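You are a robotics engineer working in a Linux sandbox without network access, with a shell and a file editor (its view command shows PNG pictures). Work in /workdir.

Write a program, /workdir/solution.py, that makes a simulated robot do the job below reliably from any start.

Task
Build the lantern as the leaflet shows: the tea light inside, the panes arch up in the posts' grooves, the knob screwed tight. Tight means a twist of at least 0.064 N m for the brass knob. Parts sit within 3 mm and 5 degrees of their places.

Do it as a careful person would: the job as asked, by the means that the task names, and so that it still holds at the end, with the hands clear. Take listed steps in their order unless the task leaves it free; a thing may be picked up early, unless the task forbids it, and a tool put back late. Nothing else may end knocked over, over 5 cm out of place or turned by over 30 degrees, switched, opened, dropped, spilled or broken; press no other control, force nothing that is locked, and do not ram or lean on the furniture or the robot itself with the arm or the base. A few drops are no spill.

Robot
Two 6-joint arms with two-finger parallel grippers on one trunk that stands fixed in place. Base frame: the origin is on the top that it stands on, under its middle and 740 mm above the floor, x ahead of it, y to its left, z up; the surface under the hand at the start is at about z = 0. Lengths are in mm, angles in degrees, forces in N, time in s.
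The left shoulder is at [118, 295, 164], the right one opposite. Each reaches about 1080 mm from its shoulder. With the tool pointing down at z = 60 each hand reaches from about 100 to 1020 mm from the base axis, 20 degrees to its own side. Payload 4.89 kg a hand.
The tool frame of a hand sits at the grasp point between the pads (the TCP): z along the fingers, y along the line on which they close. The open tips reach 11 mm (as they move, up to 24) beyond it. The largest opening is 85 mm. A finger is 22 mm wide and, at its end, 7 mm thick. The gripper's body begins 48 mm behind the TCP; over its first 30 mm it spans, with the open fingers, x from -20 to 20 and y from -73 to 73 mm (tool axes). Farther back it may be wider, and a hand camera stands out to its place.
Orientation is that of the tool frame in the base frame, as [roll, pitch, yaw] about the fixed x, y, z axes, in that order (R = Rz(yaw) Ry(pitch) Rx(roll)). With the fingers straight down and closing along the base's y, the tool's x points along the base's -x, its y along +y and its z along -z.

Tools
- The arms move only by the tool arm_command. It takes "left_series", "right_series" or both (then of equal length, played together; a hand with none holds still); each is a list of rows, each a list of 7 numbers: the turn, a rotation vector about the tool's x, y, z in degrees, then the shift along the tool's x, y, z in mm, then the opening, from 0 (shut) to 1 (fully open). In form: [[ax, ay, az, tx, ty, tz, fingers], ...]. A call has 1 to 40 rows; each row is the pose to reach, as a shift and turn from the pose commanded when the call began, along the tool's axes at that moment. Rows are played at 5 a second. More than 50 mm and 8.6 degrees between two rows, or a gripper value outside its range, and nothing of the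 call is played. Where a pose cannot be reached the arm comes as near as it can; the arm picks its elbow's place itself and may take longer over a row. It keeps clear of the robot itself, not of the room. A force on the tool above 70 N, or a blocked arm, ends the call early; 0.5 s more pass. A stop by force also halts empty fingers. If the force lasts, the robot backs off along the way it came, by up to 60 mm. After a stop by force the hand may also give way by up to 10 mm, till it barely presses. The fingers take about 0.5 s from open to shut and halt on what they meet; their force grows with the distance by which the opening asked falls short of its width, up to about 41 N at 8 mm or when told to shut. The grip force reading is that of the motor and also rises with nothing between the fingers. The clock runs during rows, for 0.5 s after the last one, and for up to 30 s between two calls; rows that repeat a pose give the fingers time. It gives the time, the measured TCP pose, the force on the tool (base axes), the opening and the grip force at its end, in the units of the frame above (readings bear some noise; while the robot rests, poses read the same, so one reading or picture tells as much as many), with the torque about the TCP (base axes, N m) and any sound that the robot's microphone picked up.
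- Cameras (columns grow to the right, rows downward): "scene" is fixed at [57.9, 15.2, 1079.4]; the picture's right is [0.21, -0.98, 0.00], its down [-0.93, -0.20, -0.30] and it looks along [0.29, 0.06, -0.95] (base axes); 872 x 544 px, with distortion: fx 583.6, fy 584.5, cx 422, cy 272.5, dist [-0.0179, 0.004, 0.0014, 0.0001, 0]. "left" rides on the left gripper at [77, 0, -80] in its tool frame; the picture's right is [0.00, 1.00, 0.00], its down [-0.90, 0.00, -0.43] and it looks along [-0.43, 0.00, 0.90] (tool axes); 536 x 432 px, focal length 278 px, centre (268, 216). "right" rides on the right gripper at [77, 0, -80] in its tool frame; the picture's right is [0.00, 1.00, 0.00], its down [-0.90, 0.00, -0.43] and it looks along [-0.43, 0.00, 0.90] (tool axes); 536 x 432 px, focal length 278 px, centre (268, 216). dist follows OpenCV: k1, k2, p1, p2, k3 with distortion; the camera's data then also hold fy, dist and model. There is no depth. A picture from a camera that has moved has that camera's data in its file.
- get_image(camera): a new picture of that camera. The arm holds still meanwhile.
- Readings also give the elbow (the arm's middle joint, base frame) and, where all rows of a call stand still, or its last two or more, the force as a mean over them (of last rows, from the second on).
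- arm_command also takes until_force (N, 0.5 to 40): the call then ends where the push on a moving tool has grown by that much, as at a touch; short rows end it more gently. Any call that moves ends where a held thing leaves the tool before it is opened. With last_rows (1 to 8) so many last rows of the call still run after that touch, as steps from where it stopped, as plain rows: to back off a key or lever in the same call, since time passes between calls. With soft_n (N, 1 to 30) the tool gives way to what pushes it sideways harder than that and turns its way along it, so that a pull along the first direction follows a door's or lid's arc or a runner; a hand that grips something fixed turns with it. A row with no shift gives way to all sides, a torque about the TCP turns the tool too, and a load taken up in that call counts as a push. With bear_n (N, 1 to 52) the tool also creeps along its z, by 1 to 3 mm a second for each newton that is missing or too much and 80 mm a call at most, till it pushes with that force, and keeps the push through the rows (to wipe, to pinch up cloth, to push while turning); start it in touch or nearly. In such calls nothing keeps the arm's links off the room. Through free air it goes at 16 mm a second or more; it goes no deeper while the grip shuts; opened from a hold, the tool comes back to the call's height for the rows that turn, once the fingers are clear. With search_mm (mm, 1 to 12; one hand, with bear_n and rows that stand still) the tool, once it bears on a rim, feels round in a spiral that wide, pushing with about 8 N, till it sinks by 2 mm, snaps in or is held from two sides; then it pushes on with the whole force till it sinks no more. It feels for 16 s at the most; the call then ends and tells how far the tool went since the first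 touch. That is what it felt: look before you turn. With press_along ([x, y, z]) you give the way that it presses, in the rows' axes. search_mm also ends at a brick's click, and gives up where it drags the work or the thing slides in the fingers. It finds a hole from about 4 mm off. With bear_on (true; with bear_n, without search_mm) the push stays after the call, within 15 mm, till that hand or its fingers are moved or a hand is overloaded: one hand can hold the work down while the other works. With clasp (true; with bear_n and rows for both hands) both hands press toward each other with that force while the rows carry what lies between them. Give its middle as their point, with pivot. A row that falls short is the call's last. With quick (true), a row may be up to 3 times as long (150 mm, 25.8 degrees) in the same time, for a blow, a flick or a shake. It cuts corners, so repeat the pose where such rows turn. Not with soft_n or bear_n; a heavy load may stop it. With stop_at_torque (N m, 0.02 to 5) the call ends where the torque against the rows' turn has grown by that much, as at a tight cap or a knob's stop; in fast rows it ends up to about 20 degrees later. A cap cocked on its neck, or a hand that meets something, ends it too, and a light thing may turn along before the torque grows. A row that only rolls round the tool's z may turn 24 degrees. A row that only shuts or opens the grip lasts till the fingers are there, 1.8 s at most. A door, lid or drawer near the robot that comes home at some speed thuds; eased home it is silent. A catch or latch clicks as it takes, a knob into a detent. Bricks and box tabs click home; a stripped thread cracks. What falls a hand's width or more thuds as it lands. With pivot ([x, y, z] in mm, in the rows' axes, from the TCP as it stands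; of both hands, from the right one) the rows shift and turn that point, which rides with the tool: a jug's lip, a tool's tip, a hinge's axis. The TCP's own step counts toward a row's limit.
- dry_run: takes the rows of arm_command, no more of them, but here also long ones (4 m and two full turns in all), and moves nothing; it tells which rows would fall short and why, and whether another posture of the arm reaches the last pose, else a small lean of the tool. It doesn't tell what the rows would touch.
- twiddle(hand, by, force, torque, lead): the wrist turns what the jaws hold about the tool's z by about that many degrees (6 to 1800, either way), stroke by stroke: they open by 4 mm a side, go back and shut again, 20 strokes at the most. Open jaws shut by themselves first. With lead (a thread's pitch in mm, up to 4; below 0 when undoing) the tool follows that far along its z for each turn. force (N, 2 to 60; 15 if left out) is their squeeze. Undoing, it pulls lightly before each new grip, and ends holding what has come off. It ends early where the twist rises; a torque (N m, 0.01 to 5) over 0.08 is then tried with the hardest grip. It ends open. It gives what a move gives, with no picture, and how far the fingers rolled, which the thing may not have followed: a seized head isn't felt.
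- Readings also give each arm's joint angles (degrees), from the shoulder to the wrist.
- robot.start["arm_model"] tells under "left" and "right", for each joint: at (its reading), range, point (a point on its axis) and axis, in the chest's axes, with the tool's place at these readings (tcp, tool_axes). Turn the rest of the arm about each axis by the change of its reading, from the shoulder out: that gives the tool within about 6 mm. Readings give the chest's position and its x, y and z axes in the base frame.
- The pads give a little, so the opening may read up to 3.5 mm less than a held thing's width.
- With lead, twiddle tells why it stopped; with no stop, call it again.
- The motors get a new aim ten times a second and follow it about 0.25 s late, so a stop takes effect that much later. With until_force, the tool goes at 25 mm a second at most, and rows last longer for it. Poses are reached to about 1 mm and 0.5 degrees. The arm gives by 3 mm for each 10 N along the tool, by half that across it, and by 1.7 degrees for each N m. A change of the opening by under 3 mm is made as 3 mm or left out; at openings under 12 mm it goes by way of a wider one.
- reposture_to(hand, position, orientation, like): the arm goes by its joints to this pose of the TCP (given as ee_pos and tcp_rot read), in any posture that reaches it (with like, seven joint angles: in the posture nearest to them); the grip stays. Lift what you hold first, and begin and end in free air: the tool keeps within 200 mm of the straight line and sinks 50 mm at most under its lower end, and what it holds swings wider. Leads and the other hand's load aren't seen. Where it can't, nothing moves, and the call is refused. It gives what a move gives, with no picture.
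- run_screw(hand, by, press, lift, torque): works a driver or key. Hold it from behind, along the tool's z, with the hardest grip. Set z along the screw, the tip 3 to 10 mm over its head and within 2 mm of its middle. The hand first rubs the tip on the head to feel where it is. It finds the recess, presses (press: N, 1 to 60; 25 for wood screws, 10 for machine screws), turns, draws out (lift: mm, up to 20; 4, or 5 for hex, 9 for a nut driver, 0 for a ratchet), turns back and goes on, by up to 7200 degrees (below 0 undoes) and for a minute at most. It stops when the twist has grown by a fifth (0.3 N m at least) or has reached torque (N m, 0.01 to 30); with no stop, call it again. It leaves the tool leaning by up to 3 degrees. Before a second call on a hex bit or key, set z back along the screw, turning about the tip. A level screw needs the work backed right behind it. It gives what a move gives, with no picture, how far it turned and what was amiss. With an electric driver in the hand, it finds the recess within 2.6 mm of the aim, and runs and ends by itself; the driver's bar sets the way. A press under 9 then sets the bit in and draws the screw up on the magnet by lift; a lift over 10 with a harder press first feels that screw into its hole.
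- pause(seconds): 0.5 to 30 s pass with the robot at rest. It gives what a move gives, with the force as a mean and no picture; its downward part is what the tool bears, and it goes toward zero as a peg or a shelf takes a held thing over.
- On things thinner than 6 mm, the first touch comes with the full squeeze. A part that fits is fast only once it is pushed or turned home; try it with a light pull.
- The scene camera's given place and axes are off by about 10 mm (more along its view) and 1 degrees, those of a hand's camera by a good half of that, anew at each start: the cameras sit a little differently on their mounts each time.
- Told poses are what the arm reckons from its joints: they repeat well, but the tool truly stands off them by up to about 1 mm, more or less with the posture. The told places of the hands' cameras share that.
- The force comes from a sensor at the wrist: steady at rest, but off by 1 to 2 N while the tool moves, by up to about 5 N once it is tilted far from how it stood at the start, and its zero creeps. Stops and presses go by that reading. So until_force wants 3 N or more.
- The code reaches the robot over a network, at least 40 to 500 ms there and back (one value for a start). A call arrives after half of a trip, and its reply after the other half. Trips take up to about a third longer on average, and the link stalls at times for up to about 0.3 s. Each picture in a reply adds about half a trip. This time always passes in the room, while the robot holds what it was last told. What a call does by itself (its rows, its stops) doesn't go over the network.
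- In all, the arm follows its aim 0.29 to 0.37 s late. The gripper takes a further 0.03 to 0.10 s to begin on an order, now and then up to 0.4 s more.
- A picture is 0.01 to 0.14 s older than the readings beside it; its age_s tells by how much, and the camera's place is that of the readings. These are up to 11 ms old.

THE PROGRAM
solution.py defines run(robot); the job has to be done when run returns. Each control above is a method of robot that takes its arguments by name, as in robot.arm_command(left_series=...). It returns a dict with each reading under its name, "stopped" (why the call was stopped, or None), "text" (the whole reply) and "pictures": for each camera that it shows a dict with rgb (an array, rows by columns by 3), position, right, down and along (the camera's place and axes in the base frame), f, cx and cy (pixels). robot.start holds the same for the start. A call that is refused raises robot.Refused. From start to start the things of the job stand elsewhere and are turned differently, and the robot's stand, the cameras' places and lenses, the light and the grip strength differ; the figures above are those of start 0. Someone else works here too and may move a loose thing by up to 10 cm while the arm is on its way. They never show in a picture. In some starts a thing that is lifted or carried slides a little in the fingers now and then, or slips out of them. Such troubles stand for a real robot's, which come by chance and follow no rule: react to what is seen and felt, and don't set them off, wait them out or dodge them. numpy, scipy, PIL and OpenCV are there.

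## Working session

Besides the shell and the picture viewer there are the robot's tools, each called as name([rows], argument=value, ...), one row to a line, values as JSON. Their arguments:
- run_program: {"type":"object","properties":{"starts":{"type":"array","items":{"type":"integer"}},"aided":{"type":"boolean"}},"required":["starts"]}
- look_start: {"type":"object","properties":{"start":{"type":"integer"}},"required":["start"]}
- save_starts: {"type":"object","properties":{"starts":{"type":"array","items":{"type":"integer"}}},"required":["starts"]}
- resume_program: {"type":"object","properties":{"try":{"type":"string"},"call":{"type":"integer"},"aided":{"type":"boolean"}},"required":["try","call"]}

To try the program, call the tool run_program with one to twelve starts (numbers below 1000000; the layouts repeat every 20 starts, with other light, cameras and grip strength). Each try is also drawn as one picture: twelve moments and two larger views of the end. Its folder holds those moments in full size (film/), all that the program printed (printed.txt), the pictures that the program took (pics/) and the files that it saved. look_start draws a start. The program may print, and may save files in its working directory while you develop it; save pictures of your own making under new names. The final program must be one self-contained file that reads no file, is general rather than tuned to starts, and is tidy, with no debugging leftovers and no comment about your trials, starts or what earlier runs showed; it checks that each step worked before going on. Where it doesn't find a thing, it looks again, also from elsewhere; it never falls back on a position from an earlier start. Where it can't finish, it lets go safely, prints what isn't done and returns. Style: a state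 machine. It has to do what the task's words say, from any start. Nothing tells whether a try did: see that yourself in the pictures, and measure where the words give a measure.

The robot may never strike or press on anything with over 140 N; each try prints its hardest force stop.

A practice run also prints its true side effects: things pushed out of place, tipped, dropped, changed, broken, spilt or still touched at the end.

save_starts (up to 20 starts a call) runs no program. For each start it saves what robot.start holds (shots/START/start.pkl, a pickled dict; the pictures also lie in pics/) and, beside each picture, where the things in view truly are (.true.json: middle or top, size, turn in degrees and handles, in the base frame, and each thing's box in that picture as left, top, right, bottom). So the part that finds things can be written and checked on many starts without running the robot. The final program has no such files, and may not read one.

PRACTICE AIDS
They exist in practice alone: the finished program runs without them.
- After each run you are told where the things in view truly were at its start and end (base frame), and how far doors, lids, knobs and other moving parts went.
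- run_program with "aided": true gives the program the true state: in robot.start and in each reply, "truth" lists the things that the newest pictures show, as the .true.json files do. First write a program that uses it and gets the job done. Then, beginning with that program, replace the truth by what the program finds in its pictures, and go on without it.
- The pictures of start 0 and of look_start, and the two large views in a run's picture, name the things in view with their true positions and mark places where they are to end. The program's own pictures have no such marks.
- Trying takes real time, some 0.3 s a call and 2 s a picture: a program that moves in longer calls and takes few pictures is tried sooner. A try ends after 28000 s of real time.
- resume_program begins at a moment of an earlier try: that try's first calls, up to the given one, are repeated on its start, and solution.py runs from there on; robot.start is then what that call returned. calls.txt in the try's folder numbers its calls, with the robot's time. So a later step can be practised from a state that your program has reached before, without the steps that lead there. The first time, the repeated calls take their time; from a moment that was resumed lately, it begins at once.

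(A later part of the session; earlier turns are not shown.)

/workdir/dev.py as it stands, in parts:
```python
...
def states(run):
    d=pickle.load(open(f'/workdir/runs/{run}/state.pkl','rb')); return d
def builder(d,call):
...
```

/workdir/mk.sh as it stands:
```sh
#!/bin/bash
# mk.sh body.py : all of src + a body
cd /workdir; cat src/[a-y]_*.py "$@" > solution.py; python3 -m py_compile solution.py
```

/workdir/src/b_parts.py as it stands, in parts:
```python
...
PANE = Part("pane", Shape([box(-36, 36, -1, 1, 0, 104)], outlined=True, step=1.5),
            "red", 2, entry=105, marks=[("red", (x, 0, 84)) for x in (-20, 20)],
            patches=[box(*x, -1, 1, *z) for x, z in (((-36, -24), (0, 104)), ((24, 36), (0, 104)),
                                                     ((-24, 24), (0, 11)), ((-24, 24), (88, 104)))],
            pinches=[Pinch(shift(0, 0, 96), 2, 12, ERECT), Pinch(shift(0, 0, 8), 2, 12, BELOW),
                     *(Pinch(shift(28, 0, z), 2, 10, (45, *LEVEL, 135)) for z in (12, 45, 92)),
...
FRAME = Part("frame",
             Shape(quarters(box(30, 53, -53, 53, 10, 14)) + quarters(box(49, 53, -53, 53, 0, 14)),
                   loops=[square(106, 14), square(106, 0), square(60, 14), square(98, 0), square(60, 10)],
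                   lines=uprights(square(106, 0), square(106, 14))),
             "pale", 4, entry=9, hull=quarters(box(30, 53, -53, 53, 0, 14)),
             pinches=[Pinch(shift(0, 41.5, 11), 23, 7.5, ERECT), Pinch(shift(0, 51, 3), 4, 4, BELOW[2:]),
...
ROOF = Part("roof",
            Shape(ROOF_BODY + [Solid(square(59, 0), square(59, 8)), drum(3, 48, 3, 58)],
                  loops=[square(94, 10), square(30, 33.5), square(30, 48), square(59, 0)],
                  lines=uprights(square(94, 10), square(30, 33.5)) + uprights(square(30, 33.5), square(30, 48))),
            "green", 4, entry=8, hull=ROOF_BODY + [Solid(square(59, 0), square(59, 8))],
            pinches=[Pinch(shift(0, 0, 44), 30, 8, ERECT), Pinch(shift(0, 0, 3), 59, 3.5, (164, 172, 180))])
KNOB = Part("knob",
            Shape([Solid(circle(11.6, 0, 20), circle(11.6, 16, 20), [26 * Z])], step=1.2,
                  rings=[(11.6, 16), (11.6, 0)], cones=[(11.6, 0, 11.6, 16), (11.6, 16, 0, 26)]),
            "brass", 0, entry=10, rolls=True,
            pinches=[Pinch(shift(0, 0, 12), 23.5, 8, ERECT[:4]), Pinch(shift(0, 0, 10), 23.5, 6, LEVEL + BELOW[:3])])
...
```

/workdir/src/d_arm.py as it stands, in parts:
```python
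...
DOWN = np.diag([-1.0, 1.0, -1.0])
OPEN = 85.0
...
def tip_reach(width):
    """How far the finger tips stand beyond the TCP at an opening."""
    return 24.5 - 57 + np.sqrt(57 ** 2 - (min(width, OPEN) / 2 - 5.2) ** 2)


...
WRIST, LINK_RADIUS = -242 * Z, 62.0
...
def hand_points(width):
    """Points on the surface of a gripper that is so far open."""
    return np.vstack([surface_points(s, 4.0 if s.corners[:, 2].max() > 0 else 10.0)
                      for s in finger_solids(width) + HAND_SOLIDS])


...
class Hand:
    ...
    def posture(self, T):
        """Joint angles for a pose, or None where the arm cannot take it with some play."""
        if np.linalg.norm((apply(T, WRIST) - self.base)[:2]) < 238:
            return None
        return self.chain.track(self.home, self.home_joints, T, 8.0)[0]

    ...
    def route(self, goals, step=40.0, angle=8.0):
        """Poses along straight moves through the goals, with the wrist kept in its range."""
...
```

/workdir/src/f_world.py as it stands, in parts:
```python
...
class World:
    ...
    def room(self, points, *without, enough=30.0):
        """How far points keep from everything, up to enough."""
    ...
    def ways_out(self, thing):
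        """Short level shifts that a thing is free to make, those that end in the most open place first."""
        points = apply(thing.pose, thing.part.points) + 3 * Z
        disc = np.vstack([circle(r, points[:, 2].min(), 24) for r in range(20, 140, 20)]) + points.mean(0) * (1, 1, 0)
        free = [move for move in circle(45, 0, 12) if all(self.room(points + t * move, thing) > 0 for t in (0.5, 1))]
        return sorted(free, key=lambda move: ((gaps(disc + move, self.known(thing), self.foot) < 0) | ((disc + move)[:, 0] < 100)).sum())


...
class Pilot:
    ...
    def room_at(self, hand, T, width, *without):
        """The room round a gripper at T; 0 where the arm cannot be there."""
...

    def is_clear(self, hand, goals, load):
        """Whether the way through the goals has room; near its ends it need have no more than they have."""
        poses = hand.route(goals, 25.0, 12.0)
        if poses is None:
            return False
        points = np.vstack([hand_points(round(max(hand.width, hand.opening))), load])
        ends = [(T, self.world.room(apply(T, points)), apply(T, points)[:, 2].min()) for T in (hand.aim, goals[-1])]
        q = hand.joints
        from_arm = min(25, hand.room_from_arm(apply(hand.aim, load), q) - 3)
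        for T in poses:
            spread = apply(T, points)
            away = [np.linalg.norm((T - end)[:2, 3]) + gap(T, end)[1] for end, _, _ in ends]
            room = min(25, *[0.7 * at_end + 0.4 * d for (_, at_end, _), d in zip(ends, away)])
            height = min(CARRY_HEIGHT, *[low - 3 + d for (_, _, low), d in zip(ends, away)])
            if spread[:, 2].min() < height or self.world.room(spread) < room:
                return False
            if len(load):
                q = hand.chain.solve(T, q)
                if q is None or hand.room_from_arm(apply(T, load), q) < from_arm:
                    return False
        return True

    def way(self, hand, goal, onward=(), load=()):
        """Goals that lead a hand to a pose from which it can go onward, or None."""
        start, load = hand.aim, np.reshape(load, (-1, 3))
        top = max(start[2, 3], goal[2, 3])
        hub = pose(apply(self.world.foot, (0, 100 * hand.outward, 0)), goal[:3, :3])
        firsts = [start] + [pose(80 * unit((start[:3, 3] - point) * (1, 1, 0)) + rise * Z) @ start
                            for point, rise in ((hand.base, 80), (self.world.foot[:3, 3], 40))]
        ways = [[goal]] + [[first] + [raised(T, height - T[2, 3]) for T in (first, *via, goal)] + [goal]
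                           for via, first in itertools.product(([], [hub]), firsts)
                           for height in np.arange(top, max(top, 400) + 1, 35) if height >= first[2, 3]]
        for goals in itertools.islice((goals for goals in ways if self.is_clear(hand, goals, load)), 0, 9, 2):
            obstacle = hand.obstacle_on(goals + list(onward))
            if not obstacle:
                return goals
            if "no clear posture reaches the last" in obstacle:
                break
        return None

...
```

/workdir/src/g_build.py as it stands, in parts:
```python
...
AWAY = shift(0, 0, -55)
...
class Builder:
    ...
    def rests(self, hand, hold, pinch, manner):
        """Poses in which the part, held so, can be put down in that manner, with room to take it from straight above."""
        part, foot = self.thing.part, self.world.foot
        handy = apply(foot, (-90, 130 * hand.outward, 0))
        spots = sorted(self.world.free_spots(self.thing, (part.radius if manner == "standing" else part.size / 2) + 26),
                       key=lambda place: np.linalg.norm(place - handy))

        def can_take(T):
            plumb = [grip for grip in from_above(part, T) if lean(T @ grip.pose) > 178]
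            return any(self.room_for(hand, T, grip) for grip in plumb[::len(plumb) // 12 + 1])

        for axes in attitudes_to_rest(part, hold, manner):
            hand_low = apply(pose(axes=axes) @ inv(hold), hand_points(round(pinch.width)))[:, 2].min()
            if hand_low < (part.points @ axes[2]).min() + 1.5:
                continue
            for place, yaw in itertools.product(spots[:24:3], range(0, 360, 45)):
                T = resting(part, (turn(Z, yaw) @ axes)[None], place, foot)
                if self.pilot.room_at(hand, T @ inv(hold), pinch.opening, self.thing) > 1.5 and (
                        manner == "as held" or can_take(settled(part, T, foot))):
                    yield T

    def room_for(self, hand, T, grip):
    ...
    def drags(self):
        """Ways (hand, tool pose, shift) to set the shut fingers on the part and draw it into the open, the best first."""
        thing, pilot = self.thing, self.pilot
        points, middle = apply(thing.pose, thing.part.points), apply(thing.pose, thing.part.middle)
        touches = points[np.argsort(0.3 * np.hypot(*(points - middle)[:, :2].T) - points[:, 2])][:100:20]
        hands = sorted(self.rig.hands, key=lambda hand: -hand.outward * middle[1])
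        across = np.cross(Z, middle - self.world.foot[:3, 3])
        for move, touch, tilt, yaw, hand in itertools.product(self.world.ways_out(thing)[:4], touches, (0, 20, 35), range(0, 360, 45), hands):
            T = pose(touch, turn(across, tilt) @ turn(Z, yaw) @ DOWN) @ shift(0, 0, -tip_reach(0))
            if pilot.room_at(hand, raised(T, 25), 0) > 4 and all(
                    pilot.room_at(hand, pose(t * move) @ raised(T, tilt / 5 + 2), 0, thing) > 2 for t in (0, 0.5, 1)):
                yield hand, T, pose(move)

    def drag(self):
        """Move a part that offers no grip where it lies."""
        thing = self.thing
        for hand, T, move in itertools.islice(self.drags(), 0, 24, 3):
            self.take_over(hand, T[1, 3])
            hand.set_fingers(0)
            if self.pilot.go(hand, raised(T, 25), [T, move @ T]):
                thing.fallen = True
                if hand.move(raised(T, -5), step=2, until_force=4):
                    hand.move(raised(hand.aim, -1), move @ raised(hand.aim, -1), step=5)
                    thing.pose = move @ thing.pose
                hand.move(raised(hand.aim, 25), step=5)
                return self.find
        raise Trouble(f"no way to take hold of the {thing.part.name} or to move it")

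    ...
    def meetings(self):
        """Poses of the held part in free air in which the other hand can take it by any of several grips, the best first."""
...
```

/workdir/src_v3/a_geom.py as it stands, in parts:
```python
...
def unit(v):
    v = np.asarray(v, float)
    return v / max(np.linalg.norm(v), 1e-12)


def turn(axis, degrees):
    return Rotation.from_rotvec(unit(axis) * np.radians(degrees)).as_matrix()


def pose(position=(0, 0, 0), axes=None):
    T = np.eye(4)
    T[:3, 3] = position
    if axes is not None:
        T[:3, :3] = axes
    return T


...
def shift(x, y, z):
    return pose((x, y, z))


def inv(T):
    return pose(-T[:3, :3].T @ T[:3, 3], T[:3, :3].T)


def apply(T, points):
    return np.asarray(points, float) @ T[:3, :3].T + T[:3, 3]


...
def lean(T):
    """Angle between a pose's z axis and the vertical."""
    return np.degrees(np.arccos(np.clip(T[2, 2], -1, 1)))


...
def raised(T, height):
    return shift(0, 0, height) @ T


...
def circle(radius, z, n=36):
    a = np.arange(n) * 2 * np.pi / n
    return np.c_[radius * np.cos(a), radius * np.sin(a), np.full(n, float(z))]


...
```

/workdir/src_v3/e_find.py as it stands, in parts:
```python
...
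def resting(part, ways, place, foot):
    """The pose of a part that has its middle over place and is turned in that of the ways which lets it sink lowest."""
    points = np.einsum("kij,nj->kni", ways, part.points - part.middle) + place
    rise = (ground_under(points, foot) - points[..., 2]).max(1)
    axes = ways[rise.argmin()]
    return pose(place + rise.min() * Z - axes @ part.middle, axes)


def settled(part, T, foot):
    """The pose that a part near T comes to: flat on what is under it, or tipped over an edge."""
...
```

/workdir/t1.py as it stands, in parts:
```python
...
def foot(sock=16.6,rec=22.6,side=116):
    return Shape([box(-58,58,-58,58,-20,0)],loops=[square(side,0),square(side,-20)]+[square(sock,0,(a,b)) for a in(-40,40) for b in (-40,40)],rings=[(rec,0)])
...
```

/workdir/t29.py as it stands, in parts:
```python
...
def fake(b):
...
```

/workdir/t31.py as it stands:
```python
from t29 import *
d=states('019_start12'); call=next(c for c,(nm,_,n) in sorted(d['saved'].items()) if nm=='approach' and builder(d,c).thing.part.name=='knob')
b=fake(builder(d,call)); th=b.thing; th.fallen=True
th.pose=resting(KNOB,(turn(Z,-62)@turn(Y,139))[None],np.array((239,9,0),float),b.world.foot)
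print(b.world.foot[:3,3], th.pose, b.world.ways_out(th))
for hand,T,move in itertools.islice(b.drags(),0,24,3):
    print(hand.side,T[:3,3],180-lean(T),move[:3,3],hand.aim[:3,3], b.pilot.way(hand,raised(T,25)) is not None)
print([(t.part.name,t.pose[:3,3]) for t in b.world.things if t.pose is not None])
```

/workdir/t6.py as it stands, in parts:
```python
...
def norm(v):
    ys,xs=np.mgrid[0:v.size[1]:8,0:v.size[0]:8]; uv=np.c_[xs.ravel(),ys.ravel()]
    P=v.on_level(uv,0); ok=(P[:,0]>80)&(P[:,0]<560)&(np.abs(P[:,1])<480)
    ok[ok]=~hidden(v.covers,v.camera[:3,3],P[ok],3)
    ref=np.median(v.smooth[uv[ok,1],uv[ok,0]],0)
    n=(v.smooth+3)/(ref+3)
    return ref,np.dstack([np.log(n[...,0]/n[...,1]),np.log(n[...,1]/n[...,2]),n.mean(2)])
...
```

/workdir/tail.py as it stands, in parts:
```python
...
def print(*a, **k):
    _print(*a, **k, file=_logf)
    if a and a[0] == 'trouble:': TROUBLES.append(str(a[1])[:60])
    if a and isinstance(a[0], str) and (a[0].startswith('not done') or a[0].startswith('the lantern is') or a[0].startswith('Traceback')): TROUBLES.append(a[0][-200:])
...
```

```bash
cd /workdir; cat >> t31.py <<'EOF'
points, middle = apply(th.pose, KNOB.points), apply(th.pose, KNOB.middle)
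touch = points[np.argsort(0.3 * np.hypot(*(points - middle)[:, :2].T) - points[:, 2])][0]
across = np.cross(Z, middle - b.world.foot[:3, 3]); move=b.world.ways_out(th)[0]
print(touch)
for tilt in (0,20):
  for yaw in (0,90):
    T = pose(touch, turn(across, tilt) @ turn(Z, yaw) @ DOWN) @ shift(0, 0, -tip_reach(0))
    for h in b.rig.hands: print(tilt,yaw,h.side,b.pilot.room_at(h, raised(T, 25), 0), [b.pilot.room_at(h, pose(t * move) @ raised(T, tilt / 5 + 2), 0, th) for t in (0,.5,1)], h.posture(T), np.linalg.norm((apply(T, WRIST) - h.base)[:2]))
EOF
timeout 300 python3 t31.py | tail -9
```

```text
[239.11   8.8   36.3 ]
0 0 left 17.651662045360304 [0.0, np.float64(7.187437206181869), np.float64(26.717485141444)] [ 49.1    7.61 128.52 136.12  90.    49.1 ] 448.5249019242157
0 0 right 17.651662045360304 [0.0, np.float64(7.187437206181869), np.float64(26.717485141444)] [ 50.57   9.59 126.09 135.68  90.    50.58] 464.53369329390415
0 90 left 0.0 [0.0, np.float64(17.18339143446326), np.float64(29.29592275614411)] [ 49.13   7.62 128.57 136.22  90.   139.13] 448.5249019242157
0 90 right 0.0 [0.0, np.float64(17.18339143446326), np.float64(29.29592275614411)] [ 50.58   9.6  126.07 135.67  90.   -39.42] 464.53369329390415
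20 0 left 0.0 [0.0, 0.0, 0.0] [ 60.98  11.43 127.6  140.21 109.97  60.77] 461.2042555004976
20 0 right 0.0 [0.0, 0.0, 0.0] [ 56.48   8.99 137.58 163.95 100.05  54.94] 400.9766017049148
20 90 left 0.0 [0.0, 0.0, 0.0] [ 60.98  11.43 127.61 140.21 109.97 150.78] 461.2042555004976
20 90 right 0.0 [0.0, 0.0, 0.0] [ 56.48   8.99 137.57 163.93 100.06 -35.06] 400.9766017049148
```

```bash
cd /workdir; python3 - <<'EOF'
p='src/g_build.py'; s=open(p).read()
a=s.index("        across = np.cross(Z, middle - self.world.foot"); b=s.index('    def drag(self)')
s=s[:a]+'''        leans = [(0, X)] + [(tilt, axis) for tilt in (20, 35) for axis in circle(1, 0, 8)]
        for move, touch, (tilt, axis), yaw, hand in itertools.product(
                self.world.ways_out(thing)[:3], touches, leans, range(0, 360, 45), hands):
            T = pose(touch, turn(axis, tilt) @ turn(Z, yaw) @ DOWN) @ shift(0, 0, -tip_reach(0))
            if pilot.room_at(hand, raised(T, 25), 0) > 4 and all(
                    pilot.room_at(hand, pose(t * move) @ raised(T, tilt / 5 + 2), 0, thing) > 2 for t in (0, 0.5, 1)):
                yield hand, T, pose(move)

'''+s[b:]
s=s.replace('''                if self.pilot.room_at(hand, T @ inv(hold), pinch.opening, self.thing) > 1.5 and (
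                        manner == "as held" or can_take(settled(part, T, foot))):
                    yield T
''','''                tool = T @ inv(hold)
                if (self.pilot.room_at(hand, tool, pinch.opening, self.thing) > 1.5
                        and all(self.pilot.room_at(hand, raised(tool @ AWAY, z), OPEN, self.thing) > 10 for z in (10, 50, 90))
                        and (manner == "as held" or can_take(settled(part, T, foot)))):
                    yield T
''')
open(p,'w').write(s)
EOF
(timeout 500 python3 t29.py 1 7 knob > /tmp/k1.txt 2>&1 &); (timeout 500 python3 t29.py 2 10 pane roof post > /tmp/k2.txt 2>&1 &) ; sleep 330; cat /tmp/k[12].txt
```

```text
start12 knob lean 90 at [ 450. -157.] rel [ 114. -214.] yaw -18 l(1, 0, 90.0)/0 down32 l(0, 0, 0.0)/0 OK t19
start12 knob lean 139 at [239.   9.] rel [-97. -46.] yaw -62 drag r(1, 0, 90.0)/49 down32 r(0, 0, 0.0)/0 OK t18
start6 knob lean 90 at [171.  55.] rel [-113.  150.] yaw 101 l(1, 0, 70.0)/20 down32 l(0, 0, 0.0)/0 OK t15
start6 knob lean 139 at [245. 194.] rel [-40. 288.] yaw -14 l(1, 0, -135.0)/4 down105 l(1, 0, 90.0)/0 down32 l(0, 0, 0.0)/0 OK t51
start9 knob lean 90 at [455.  16.] rel [120.  10.] yaw 42 l(1, 0, 90.0)/0 down32 l(0, 0, 0.0)/0 OK t5
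start9 knob lean 139 at [ 438. -270.] rel [ 103. -276.] yaw -170 l(1, 0, 135.0)/4 down105 l(1, 0, 90.0)/0 down32 l(0, 0, 0.0)/0 OK t30
start4 knob lean 90 at [ 336. -408.] rel [ -48. -263.] yaw -129 drag l(1, 0, 90.0)/0 down90 l(1, 0, 90.0)/0 down32 l(0, 0, 0.0)/0 OK t49
start4 knob lean 139 at [466. -90.] rel [81. 56.] yaw 94 drag r(1, 0, 100.0)/39 down32 r(0, 0, 0.0)/0 OK t18
start12 knob lean 90 at [184. 247.] rel [-151.  192.] yaw -114 r(1, 0, 90.0)/0 down32 r(0, 0, 0.0)/0 OK t8
start12 knob lean 139 at [ 200. -196.] rel [-137. -251.] yaw -52 r(1, 0, 90.0)/49 down32 r(0, 0, 0.0)/0 OK t14
start1 knob lean 90 at [ 276. -241.] rel [-110. -296.] yaw -128 l(1, 0, 90.0)/0 down32 l(0, 0, 0.0)/0 OK t17
start1 knob lean 139 at [256. 138.] rel [-129.   84.] yaw -70 l(1, 0, 135.0)/4 down105 l(1, 0, 90.0)/0 down32 l(0, 0, 0.0)/0 OK t28
start1 knob lean 90 at [235.  44.] rel [-150.  -11.] yaw -38 r(1, 0, 90.0)/0 down32 r(0, 0, 0.0)/0 OK t12
start1 knob lean 139 at [477. 151.] rel [92. 96.] yaw 88 l(1, 0, -80.0)/59 down32 l(0, 0, 0.0)/0 OK t20
start1 pane lean 90 at [283. 243.] rel [-101.  189.] yaw -57 r(5, 0, 90.0)/0 pass OK t2
start1 roof lean 130 at [504. 165.] rel [119. 110.] yaw 51 drag drag drag drag drag drag drag drag drag t1
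start1 post lean 90 at [490.  38.] rel [105. -17.] yaw -110 l(2, 0, -90.0)/0 pass OK t6
start10 pane lean 90 at [427. 113.] rel [ 92. 108.] yaw -144 drag TROUBLE no way to take hold of the pane or to move it t0
start10 roof lean 130 at [429.  73.] rel [94. 68.] yaw -151 l(1, 0, 172.0)/42 pass TROUBLE no place to put the roof down t30
start10 post lean 90 at [299. 120.] rel [-36. 116.] yaw 122 l(2, 0, 90.0)/0 pass OK t3
start4 pane lean 90 at [ 256. -385.] rel [-129. -240.] yaw -76 drag TROUBLE no way to take hold of the pane or to move it t0
start4 roof lean 130 at [ 249. -342.] rel [-135. -197.] yaw -25 drag drag drag drag drag drag drag drag drag t4
start4 post lean 90 at [346. -74.] rel [-39.  72.] yaw -179 l(6, 0, -90.0)/0 pass OK t2
start6 pane lean 90 at [160.  19.] rel [-125.  113.] yaw 110 drag r(5, 0, 90.0)/0 pass OK t3
start6 roof lean 130 at [ 191. -365.] rel [ -95. -271.] yaw 50 drag drag r(1, 0, -164.0)/52 pass TROUBLE no place to put the roof down t20
start6 post lean 90 at [ 134. -269.] rel [-151. -174.] yaw 159 l(6, 0, -100.0)/10 pass OK t6
start4 pane lean 90 at [ 246. -171.] rel [-139.  -26.] yaw 151 r(5, 0, 90.0)/0 pass OK t2
start4 roof lean 130 at [ 504. -420.] rel [ 119. -274.] yaw -132 r(1, 0, 172.0)/42 pass OK t1
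start4 post lean 90 at [187.  99.] rel [-199.  244.] yaw -118 l(4, 0, -90.0)/0 pass OK t4
start10 pane lean 90 at [254. 123.] rel [-81. 118.] yaw -59 r(5, 0, -90.0)/0 pass OK t2
start10 roof lean 130 at [186. -61.] rel [-149.  -66.] yaw 115 r(1, 0, -164.0)/34 pass OK t1
start10 post lean 90 at [452. 131.] rel [117. 126.] yaw -94 l(4, 0, -90.0)/0 pass OK t14
start12 pane lean 90 at [233. 146.] rel [-103.   91.] yaw -107 r(6, 0, 90.0)/0 pass OK t1
start12 roof lean 130 at [186.  66.] rel [-149.   11.] yaw 154 drag drag drag drag drag drag drag drag drag t2
start12 post lean 90 at [140. 228.] rel [-195.  174.] yaw -98 l(4, 0, -80.0)/10 pass OK t4
start1 pane lean 90 at [299. 158.] rel [-86. 103.] yaw 174 r(5, 0, -90.0)/0 pass OK t1
start1 roof lean 130 at [ 273. -238.] rel [-112. -293.] yaw -129 r(1, 0, -164.0)/34 pass OK t1
start1 post lean 90 at [502. 348.] rel [118. 293.] yaw 88 l(0, 0, -32.0)/58 OK t7
start4 pane lean 90 at [ 240. -230.] rel [-144.  -85.] yaw -58 l(5, 0, -90.0)/0 pass OK t1
/workdir/src/f_world.py:143: UserWarning: Gimbal lock detected. Setting third angle to zero since it is not possible to uniquely determine all angles.
  hand.move(*goals)
/workdir/src/g_build.py:502: UserWarning: Gimbal lock detected. Setting third angle to zero since it is not possible to uniquely determine all angles.
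  giver.set_fingers(spare)
/workdir/src/g_build.py:503: UserWarning: Gimbal lock detected. Setting third angle to zero since it is not possible to uniquely determine all angles.
  giver.move(giver.aim @ AWAY, step=10)
start4 roof lean 130 at [ 234. -419.] rel [-150. -273.] yaw 134 r(1, 0, 172.0)/42 pass OK t1
start4 post lean 90 at [325. -50.] rel [-60.  95.] yaw -24 l(2, 0, 90.0)/0 pass OK t5
start6 pane lean 90 at [186.  99.] rel [-99. 194.] yaw 75 r(5, 0, -90.0)/0 pass OK t1
start6 roof lean 130 at [ 192. -286.] rel [ -93. -191.] yaw 176 r(1, 0, 172.0)/42 pass OK t1
start6 post lean 90 at [ 145. -215.] rel [-141. -120.] yaw 20 l(6, 0, 90.0)/0 pass OK t6
```

```bash
cd /workdir; pkill -f t29.py; cat > t31.py <<'EOF'
from t29 import *
def setup(run,name,A,rel,yaw):
    d=states(run); call=next(c for c,(nm,_,n) in sorted(d['saved'].items()) if nm=='approach' and builder(d,c).thing.part.name==name)
    b=fake(builder(d,call)); th=b.thing; th.fallen=True; th.stand=None
    v=A@Z; a=yaw-np.degrees(np.arctan2(v[1],v[0]))
    th.pose=resting(th.part,(turn(Z,a)@A)[None],apply(b.world.foot,(*rel,0))*(1,1,0),b.world.foot); return b,th
if __name__=='__main__':
  for run,rel,yaw in (('019_start10',(92,108),-144),('018_start4',(-129,-240),-76)):
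    b,th=setup(run,'pane',turn(X,90),rel,yaw)
    print(b.world.ways_out(th), apply(inv(b.world.foot),apply(th.pose,PANE.shape.corners))[::2].round())
    print([(t.part.name,apply(inv(b.world.foot),t.pose[:3,3]).round()) for t in b.world.things if t.pose is not None and t.part in (FRAME,ROOF,KNOB)], apply(inv(b.world.foot),b.world.leaflet[:3,3]))
  b,th=setup('019_start10','roof',turn(X,130),(94,68),-151)
  st=b.approach
  while st.__name__!='hand_over': st=st()
  print(b.hand.aim,b.hand.joints)
  for T,takes in itertools.islice(b.meetings(),0,12,2):
    G=T@inv(b.hold); load=apply(b.hold,ROOF.points)
    print(G[:3,3],lean(G),len(takes),b.pilot.way(b.hand,G,[G@AWAY],load) is not None, b.hand.route([raised(b.hand.aim,250),G]) is not None, b.pilot.is_clear(b.hand,[raised(b.hand.aim,250)],load))
EOF
timeout 300 python3 t31.py
```

```text
[] [[113. 168. -20.]
 [113. 168. -18.]
 [155. 109. -20.]
 [155. 109. -18.]]
[('frame', array([ -89., -145.,  -20.])), ('roof', array([ -92., -277.,  -20.])), ('knob', array([117., 234., -20.]))] [165.94   5.24 -29.  ]
[] [[-177. -198.  -20.]
 [-177. -198.  -18.]
 [-107. -181.  -20.]
 [-107. -181.  -18.]]
[('roof', array([ -80., -227.,  -20.])), ('knob', array([-114.,  277.,   -0.]))] [160.97 -99.81 -29.  ]
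[[ -0.65  -0.48  -0.59 449.97]
 [ -0.36   0.87  -0.32  84.3 ]
 [  0.67  -0.    -0.74  86.07]
 [  0.     0.     0.     1.  ]] [ 12.72  24.24 101.64  91.97  63.57  33.52]
[396.57  28.7  307.53] 90.00000000000001 3 False True False
[395.5   29.32 307.86] 90.00000000000001 4 False True False
[394.72  29.77 308.76] 90.00000000000001 4 False True False
[398.71  27.46 310.  ] 90.00000000000001 3 False True False
[365.57  29.93 310.  ] 90.00000000000001 3 False True False
[362.36  28.08 307.86] 90.00000000000001 4 False True False
```

```bash
cd /workdir; python3 - <<'EOF'
p='src/f_world.py'; s=open(p).read()
s=s.replace('''        free = [move for move in circle(45, 0, 12) if all(self.room(points + t * move, thing) > 0 for t in (0.5, 1))]
''','''        free = [move for move in np.vstack([circle(45, 0, 12), circle(20, 0, 12)])
                if all(self.room(points + t * move, thing) > 0 for t in (0.5, 1))]
''')
s=s.replace('''    def is_clear(self, hand, goals, load):
        """Whether the way through the goals has room; near its ends it need have no more than they have."""''','''    def is_clear(self, hand, goals, load, margin):
        """Whether the way through the goals has this margin of room; near its ends it need have no more than they have."""''')
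s=s.replace('''            room = min(25, *[0.7 * at_end + 0.4 * d for (_, at_end, _), d in zip(ends, away)])''','''            room = min(margin, *[0.7 * at_end + margin * d / 60 for (_, at_end, _), d in zip(ends, away)])''')
s=s.replace('''                            for point, rise in ((hand.base, 80), (self.world.foot[:3, 3], 40))]
''','''                            for point, rise in ((hand.base, 80), (self.world.foot[:3, 3], 40))] + [start @ shift(0, 0, -80)]
''')
s=s.replace('''        for goals in itertools.islice((goals for goals in ways if self.is_clear(hand, goals, load)), 0, 9, 2):
''','''        clear = (goals for margin in (25, 8) for goals in ways if self.is_clear(hand, goals, load, margin))
        for goals in itertools.islice(clear, 0, 9, 2):
''')
open(p,'w').write(s)
EOF
sed -i 's/,b.pilot.is_clear(b.hand,\[raised(b.hand.aim,250)\],load)/ /; s/, b.pilot.is_clear(b.hand,\[raised(b.hand.aim,250)\],load)//' t31.py; time timeout 300 python3 t31.py | tail -12; sed -n '/def way(/,/def go(/p' src/f_world.py
```

```text
 [-107. -181.  -18.]]
[('roof', array([ -80., -227.,  -20.])), ('knob', array([-114.,  277.,   -0.]))] [160.97 -99.81 -29.  ]
[[ -0.65  -0.48  -0.59 449.97]
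 [ -0.36   0.87  -0.32  84.3 ]
 [  0.67  -0.    -0.74  86.07]
 [  0.     0.     0.     1.  ]] [ 12.72  24.24 101.64  91.97  63.57  33.52]
[396.57  28.7  307.53] 90.00000000000001 3 True True
[395.5   29.32 307.86] 90.00000000000001 4 True True
[394.72  29.77 308.76] 90.00000000000001 4 True True
[398.71  27.46 310.  ] 90.00000000000001 3 True True
[365.57  29.93 310.  ] 90.00000000000001 3 True True
[362.36  28.08 307.86] 90.00000000000001 4 True True
    def way(self, hand, goal, onward=(), load=()):
        """Goals that lead a hand to a pose from which it can go onward, or None."""
        start, load = hand.aim, np.reshape(load, (-1, 3))
        top = max(start[2, 3], goal[2, 3])
        hub = pose(apply(self.world.foot, (0, 100 * hand.outward, 0)), goal[:3, :3])
        firsts = [start] + [pose(80 * unit((start[:3, 3] - point) * (1, 1, 0)) + rise * Z) @ start
                            for point, rise in ((hand.base, 80), (self.world.foot[:3, 3], 40))] + [start @ shift(0, 0, -80)]
        ways = [[goal]] + [[first] + [raised(T, height - T[2, 3]) for T in (first, *via, goal)] + [goal]
                           for via, first in itertools.product(([], [hub]), firsts)
                           for height in np.arange(top, max(top, 400) + 1, 35) if height >= first[2, 3]]
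        clear = (goals for margin in (25, 8) for goals in ways if self.is_clear(hand, goals, load, margin))
        for goals in itertools.islice(clear, 0, 9, 2):
            obstacle = hand.obstacle_on(goals + list(onward))
            if not obstacle:
                return goals
            if "no clear posture reaches the last" in obstacle:
                break
        return None

    def go(self, hand, goal, onward=(), load=()):
real	0m5.672s
user	0m5.409s
sys	0m0.321s
```

```bash
cd /workdir; python3 - <<'EOF'
p='src/f_world.py'; s=open(p).read()
s=s.replace('''    def is_clear(self, hand, goals, load, margin):
        """Whether the way through the goals has this margin of room; near its ends it need have no more than they have."""''','''    def is_clear(self, hand, goals, load):
        """Whether the way through the goals has room; near its ends it need have no more than they have."""''')
s=s.replace('''            room = min(margin, *[0.7 * at_end + margin * d / 60 for (_, at_end, _), d in zip(ends, away)])''','''            room = min(25, *[0.7 * at_end + 0.4 * d for (_, at_end, _), d in zip(ends, away)])''')
s=s.replace('''        clear = (goals for margin in (25, 8) for goals in ways if self.is_clear(hand, goals, load, margin))
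        for goals in itertools.islice(clear, 0, 9, 2):
''','''        for goals in itertools.islice((goals for goals in ways if self.is_clear(hand, goals, load)), 0, 9, 2):
''')
open(p,'w').write(s)
EOF
cat >> t31.py <<'EOF'
  h=b.hand; points=np.vstack([hand_points(round(h.width)),load])
  for name,D in (('up',lambda t:raised(h.aim,t)),('back',lambda t:h.aim@shift(0,0,-t)),('aside',lambda t:pose(t*unit((h.aim-b.world.foot)[:3,3]*(1,1,0))+t/2*Z)@h.aim)):
    print(name,[round(float(b.world.room(apply(D(t),points))),1) for t in range(0,121,20)],[round(float(apply(D(t),points)[:,2].min())) for t in range(0,121,20)])
EOF
time timeout 300 python3 t31.py | tail -9
```

```text
[396.57  28.7  307.53] 90.00000000000001 3 True True
[395.5   29.32 307.86] 90.00000000000001 4 True True
[394.72  29.77 308.76] 90.00000000000001 4 True True
[398.71  27.46 310.  ] 90.00000000000001 3 True True
[365.57  29.93 310.  ] 90.00000000000001 3 True True
[362.36  28.08 307.86] 90.00000000000001 4 True True
up [14.5, 14.5, 14.5, 9.5, 9.5, 14.9, 21.1] [34, 54, 74, 94, 114, 134, 154]
back [14.5, 24.8, 27.6, 26.9, 26.2, 25.5, 15.1] [34, 49, 64, 79, 93, 108, 123]
aside [14.5, 21.7, 14.3, 6.9, 0.0, 0.0, 0.0] [34, 44, 54, 64, 74, 84, 94]
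real	0m5.861s
user	0m5.644s
sys	0m0.257s
```

```bash
cd /workdir; ./mk.sh tail.py; cat summ.sh; cat drop.sh
```

```text
#!/bin/bash
for r in "$@"; do f=$r/log.txt; [ -f $f ] || f=$r/printed.txt
echo -n "$(basename $r): "; awk '/^insert /{n++; p=$2} /^\[release\]|^\[screw\]|^trouble/{ if(n>1||(n&&$1=="trouble:")) printf "%s:%d%s ", substr(p,1,2), n, ($1=="trouble:"?"!":""); n=0} /^\[put_down\]|^\[hand_over\]/{printf "%s(%s) ", substr($1,2,4), $5}' $f; echo; grep -E "^trouble|Traceback|Error" $f | cut -c1-130 | uniq -c | head -8; done
#!/bin/bash
# drop.sh "spec" : dev build with forced drops
cd /workdir; sed "s#^DROP = None#DROP = $1#" tail.py > /tmp/tail_d.py; ./mk.sh /tmp/tail_d.py
```

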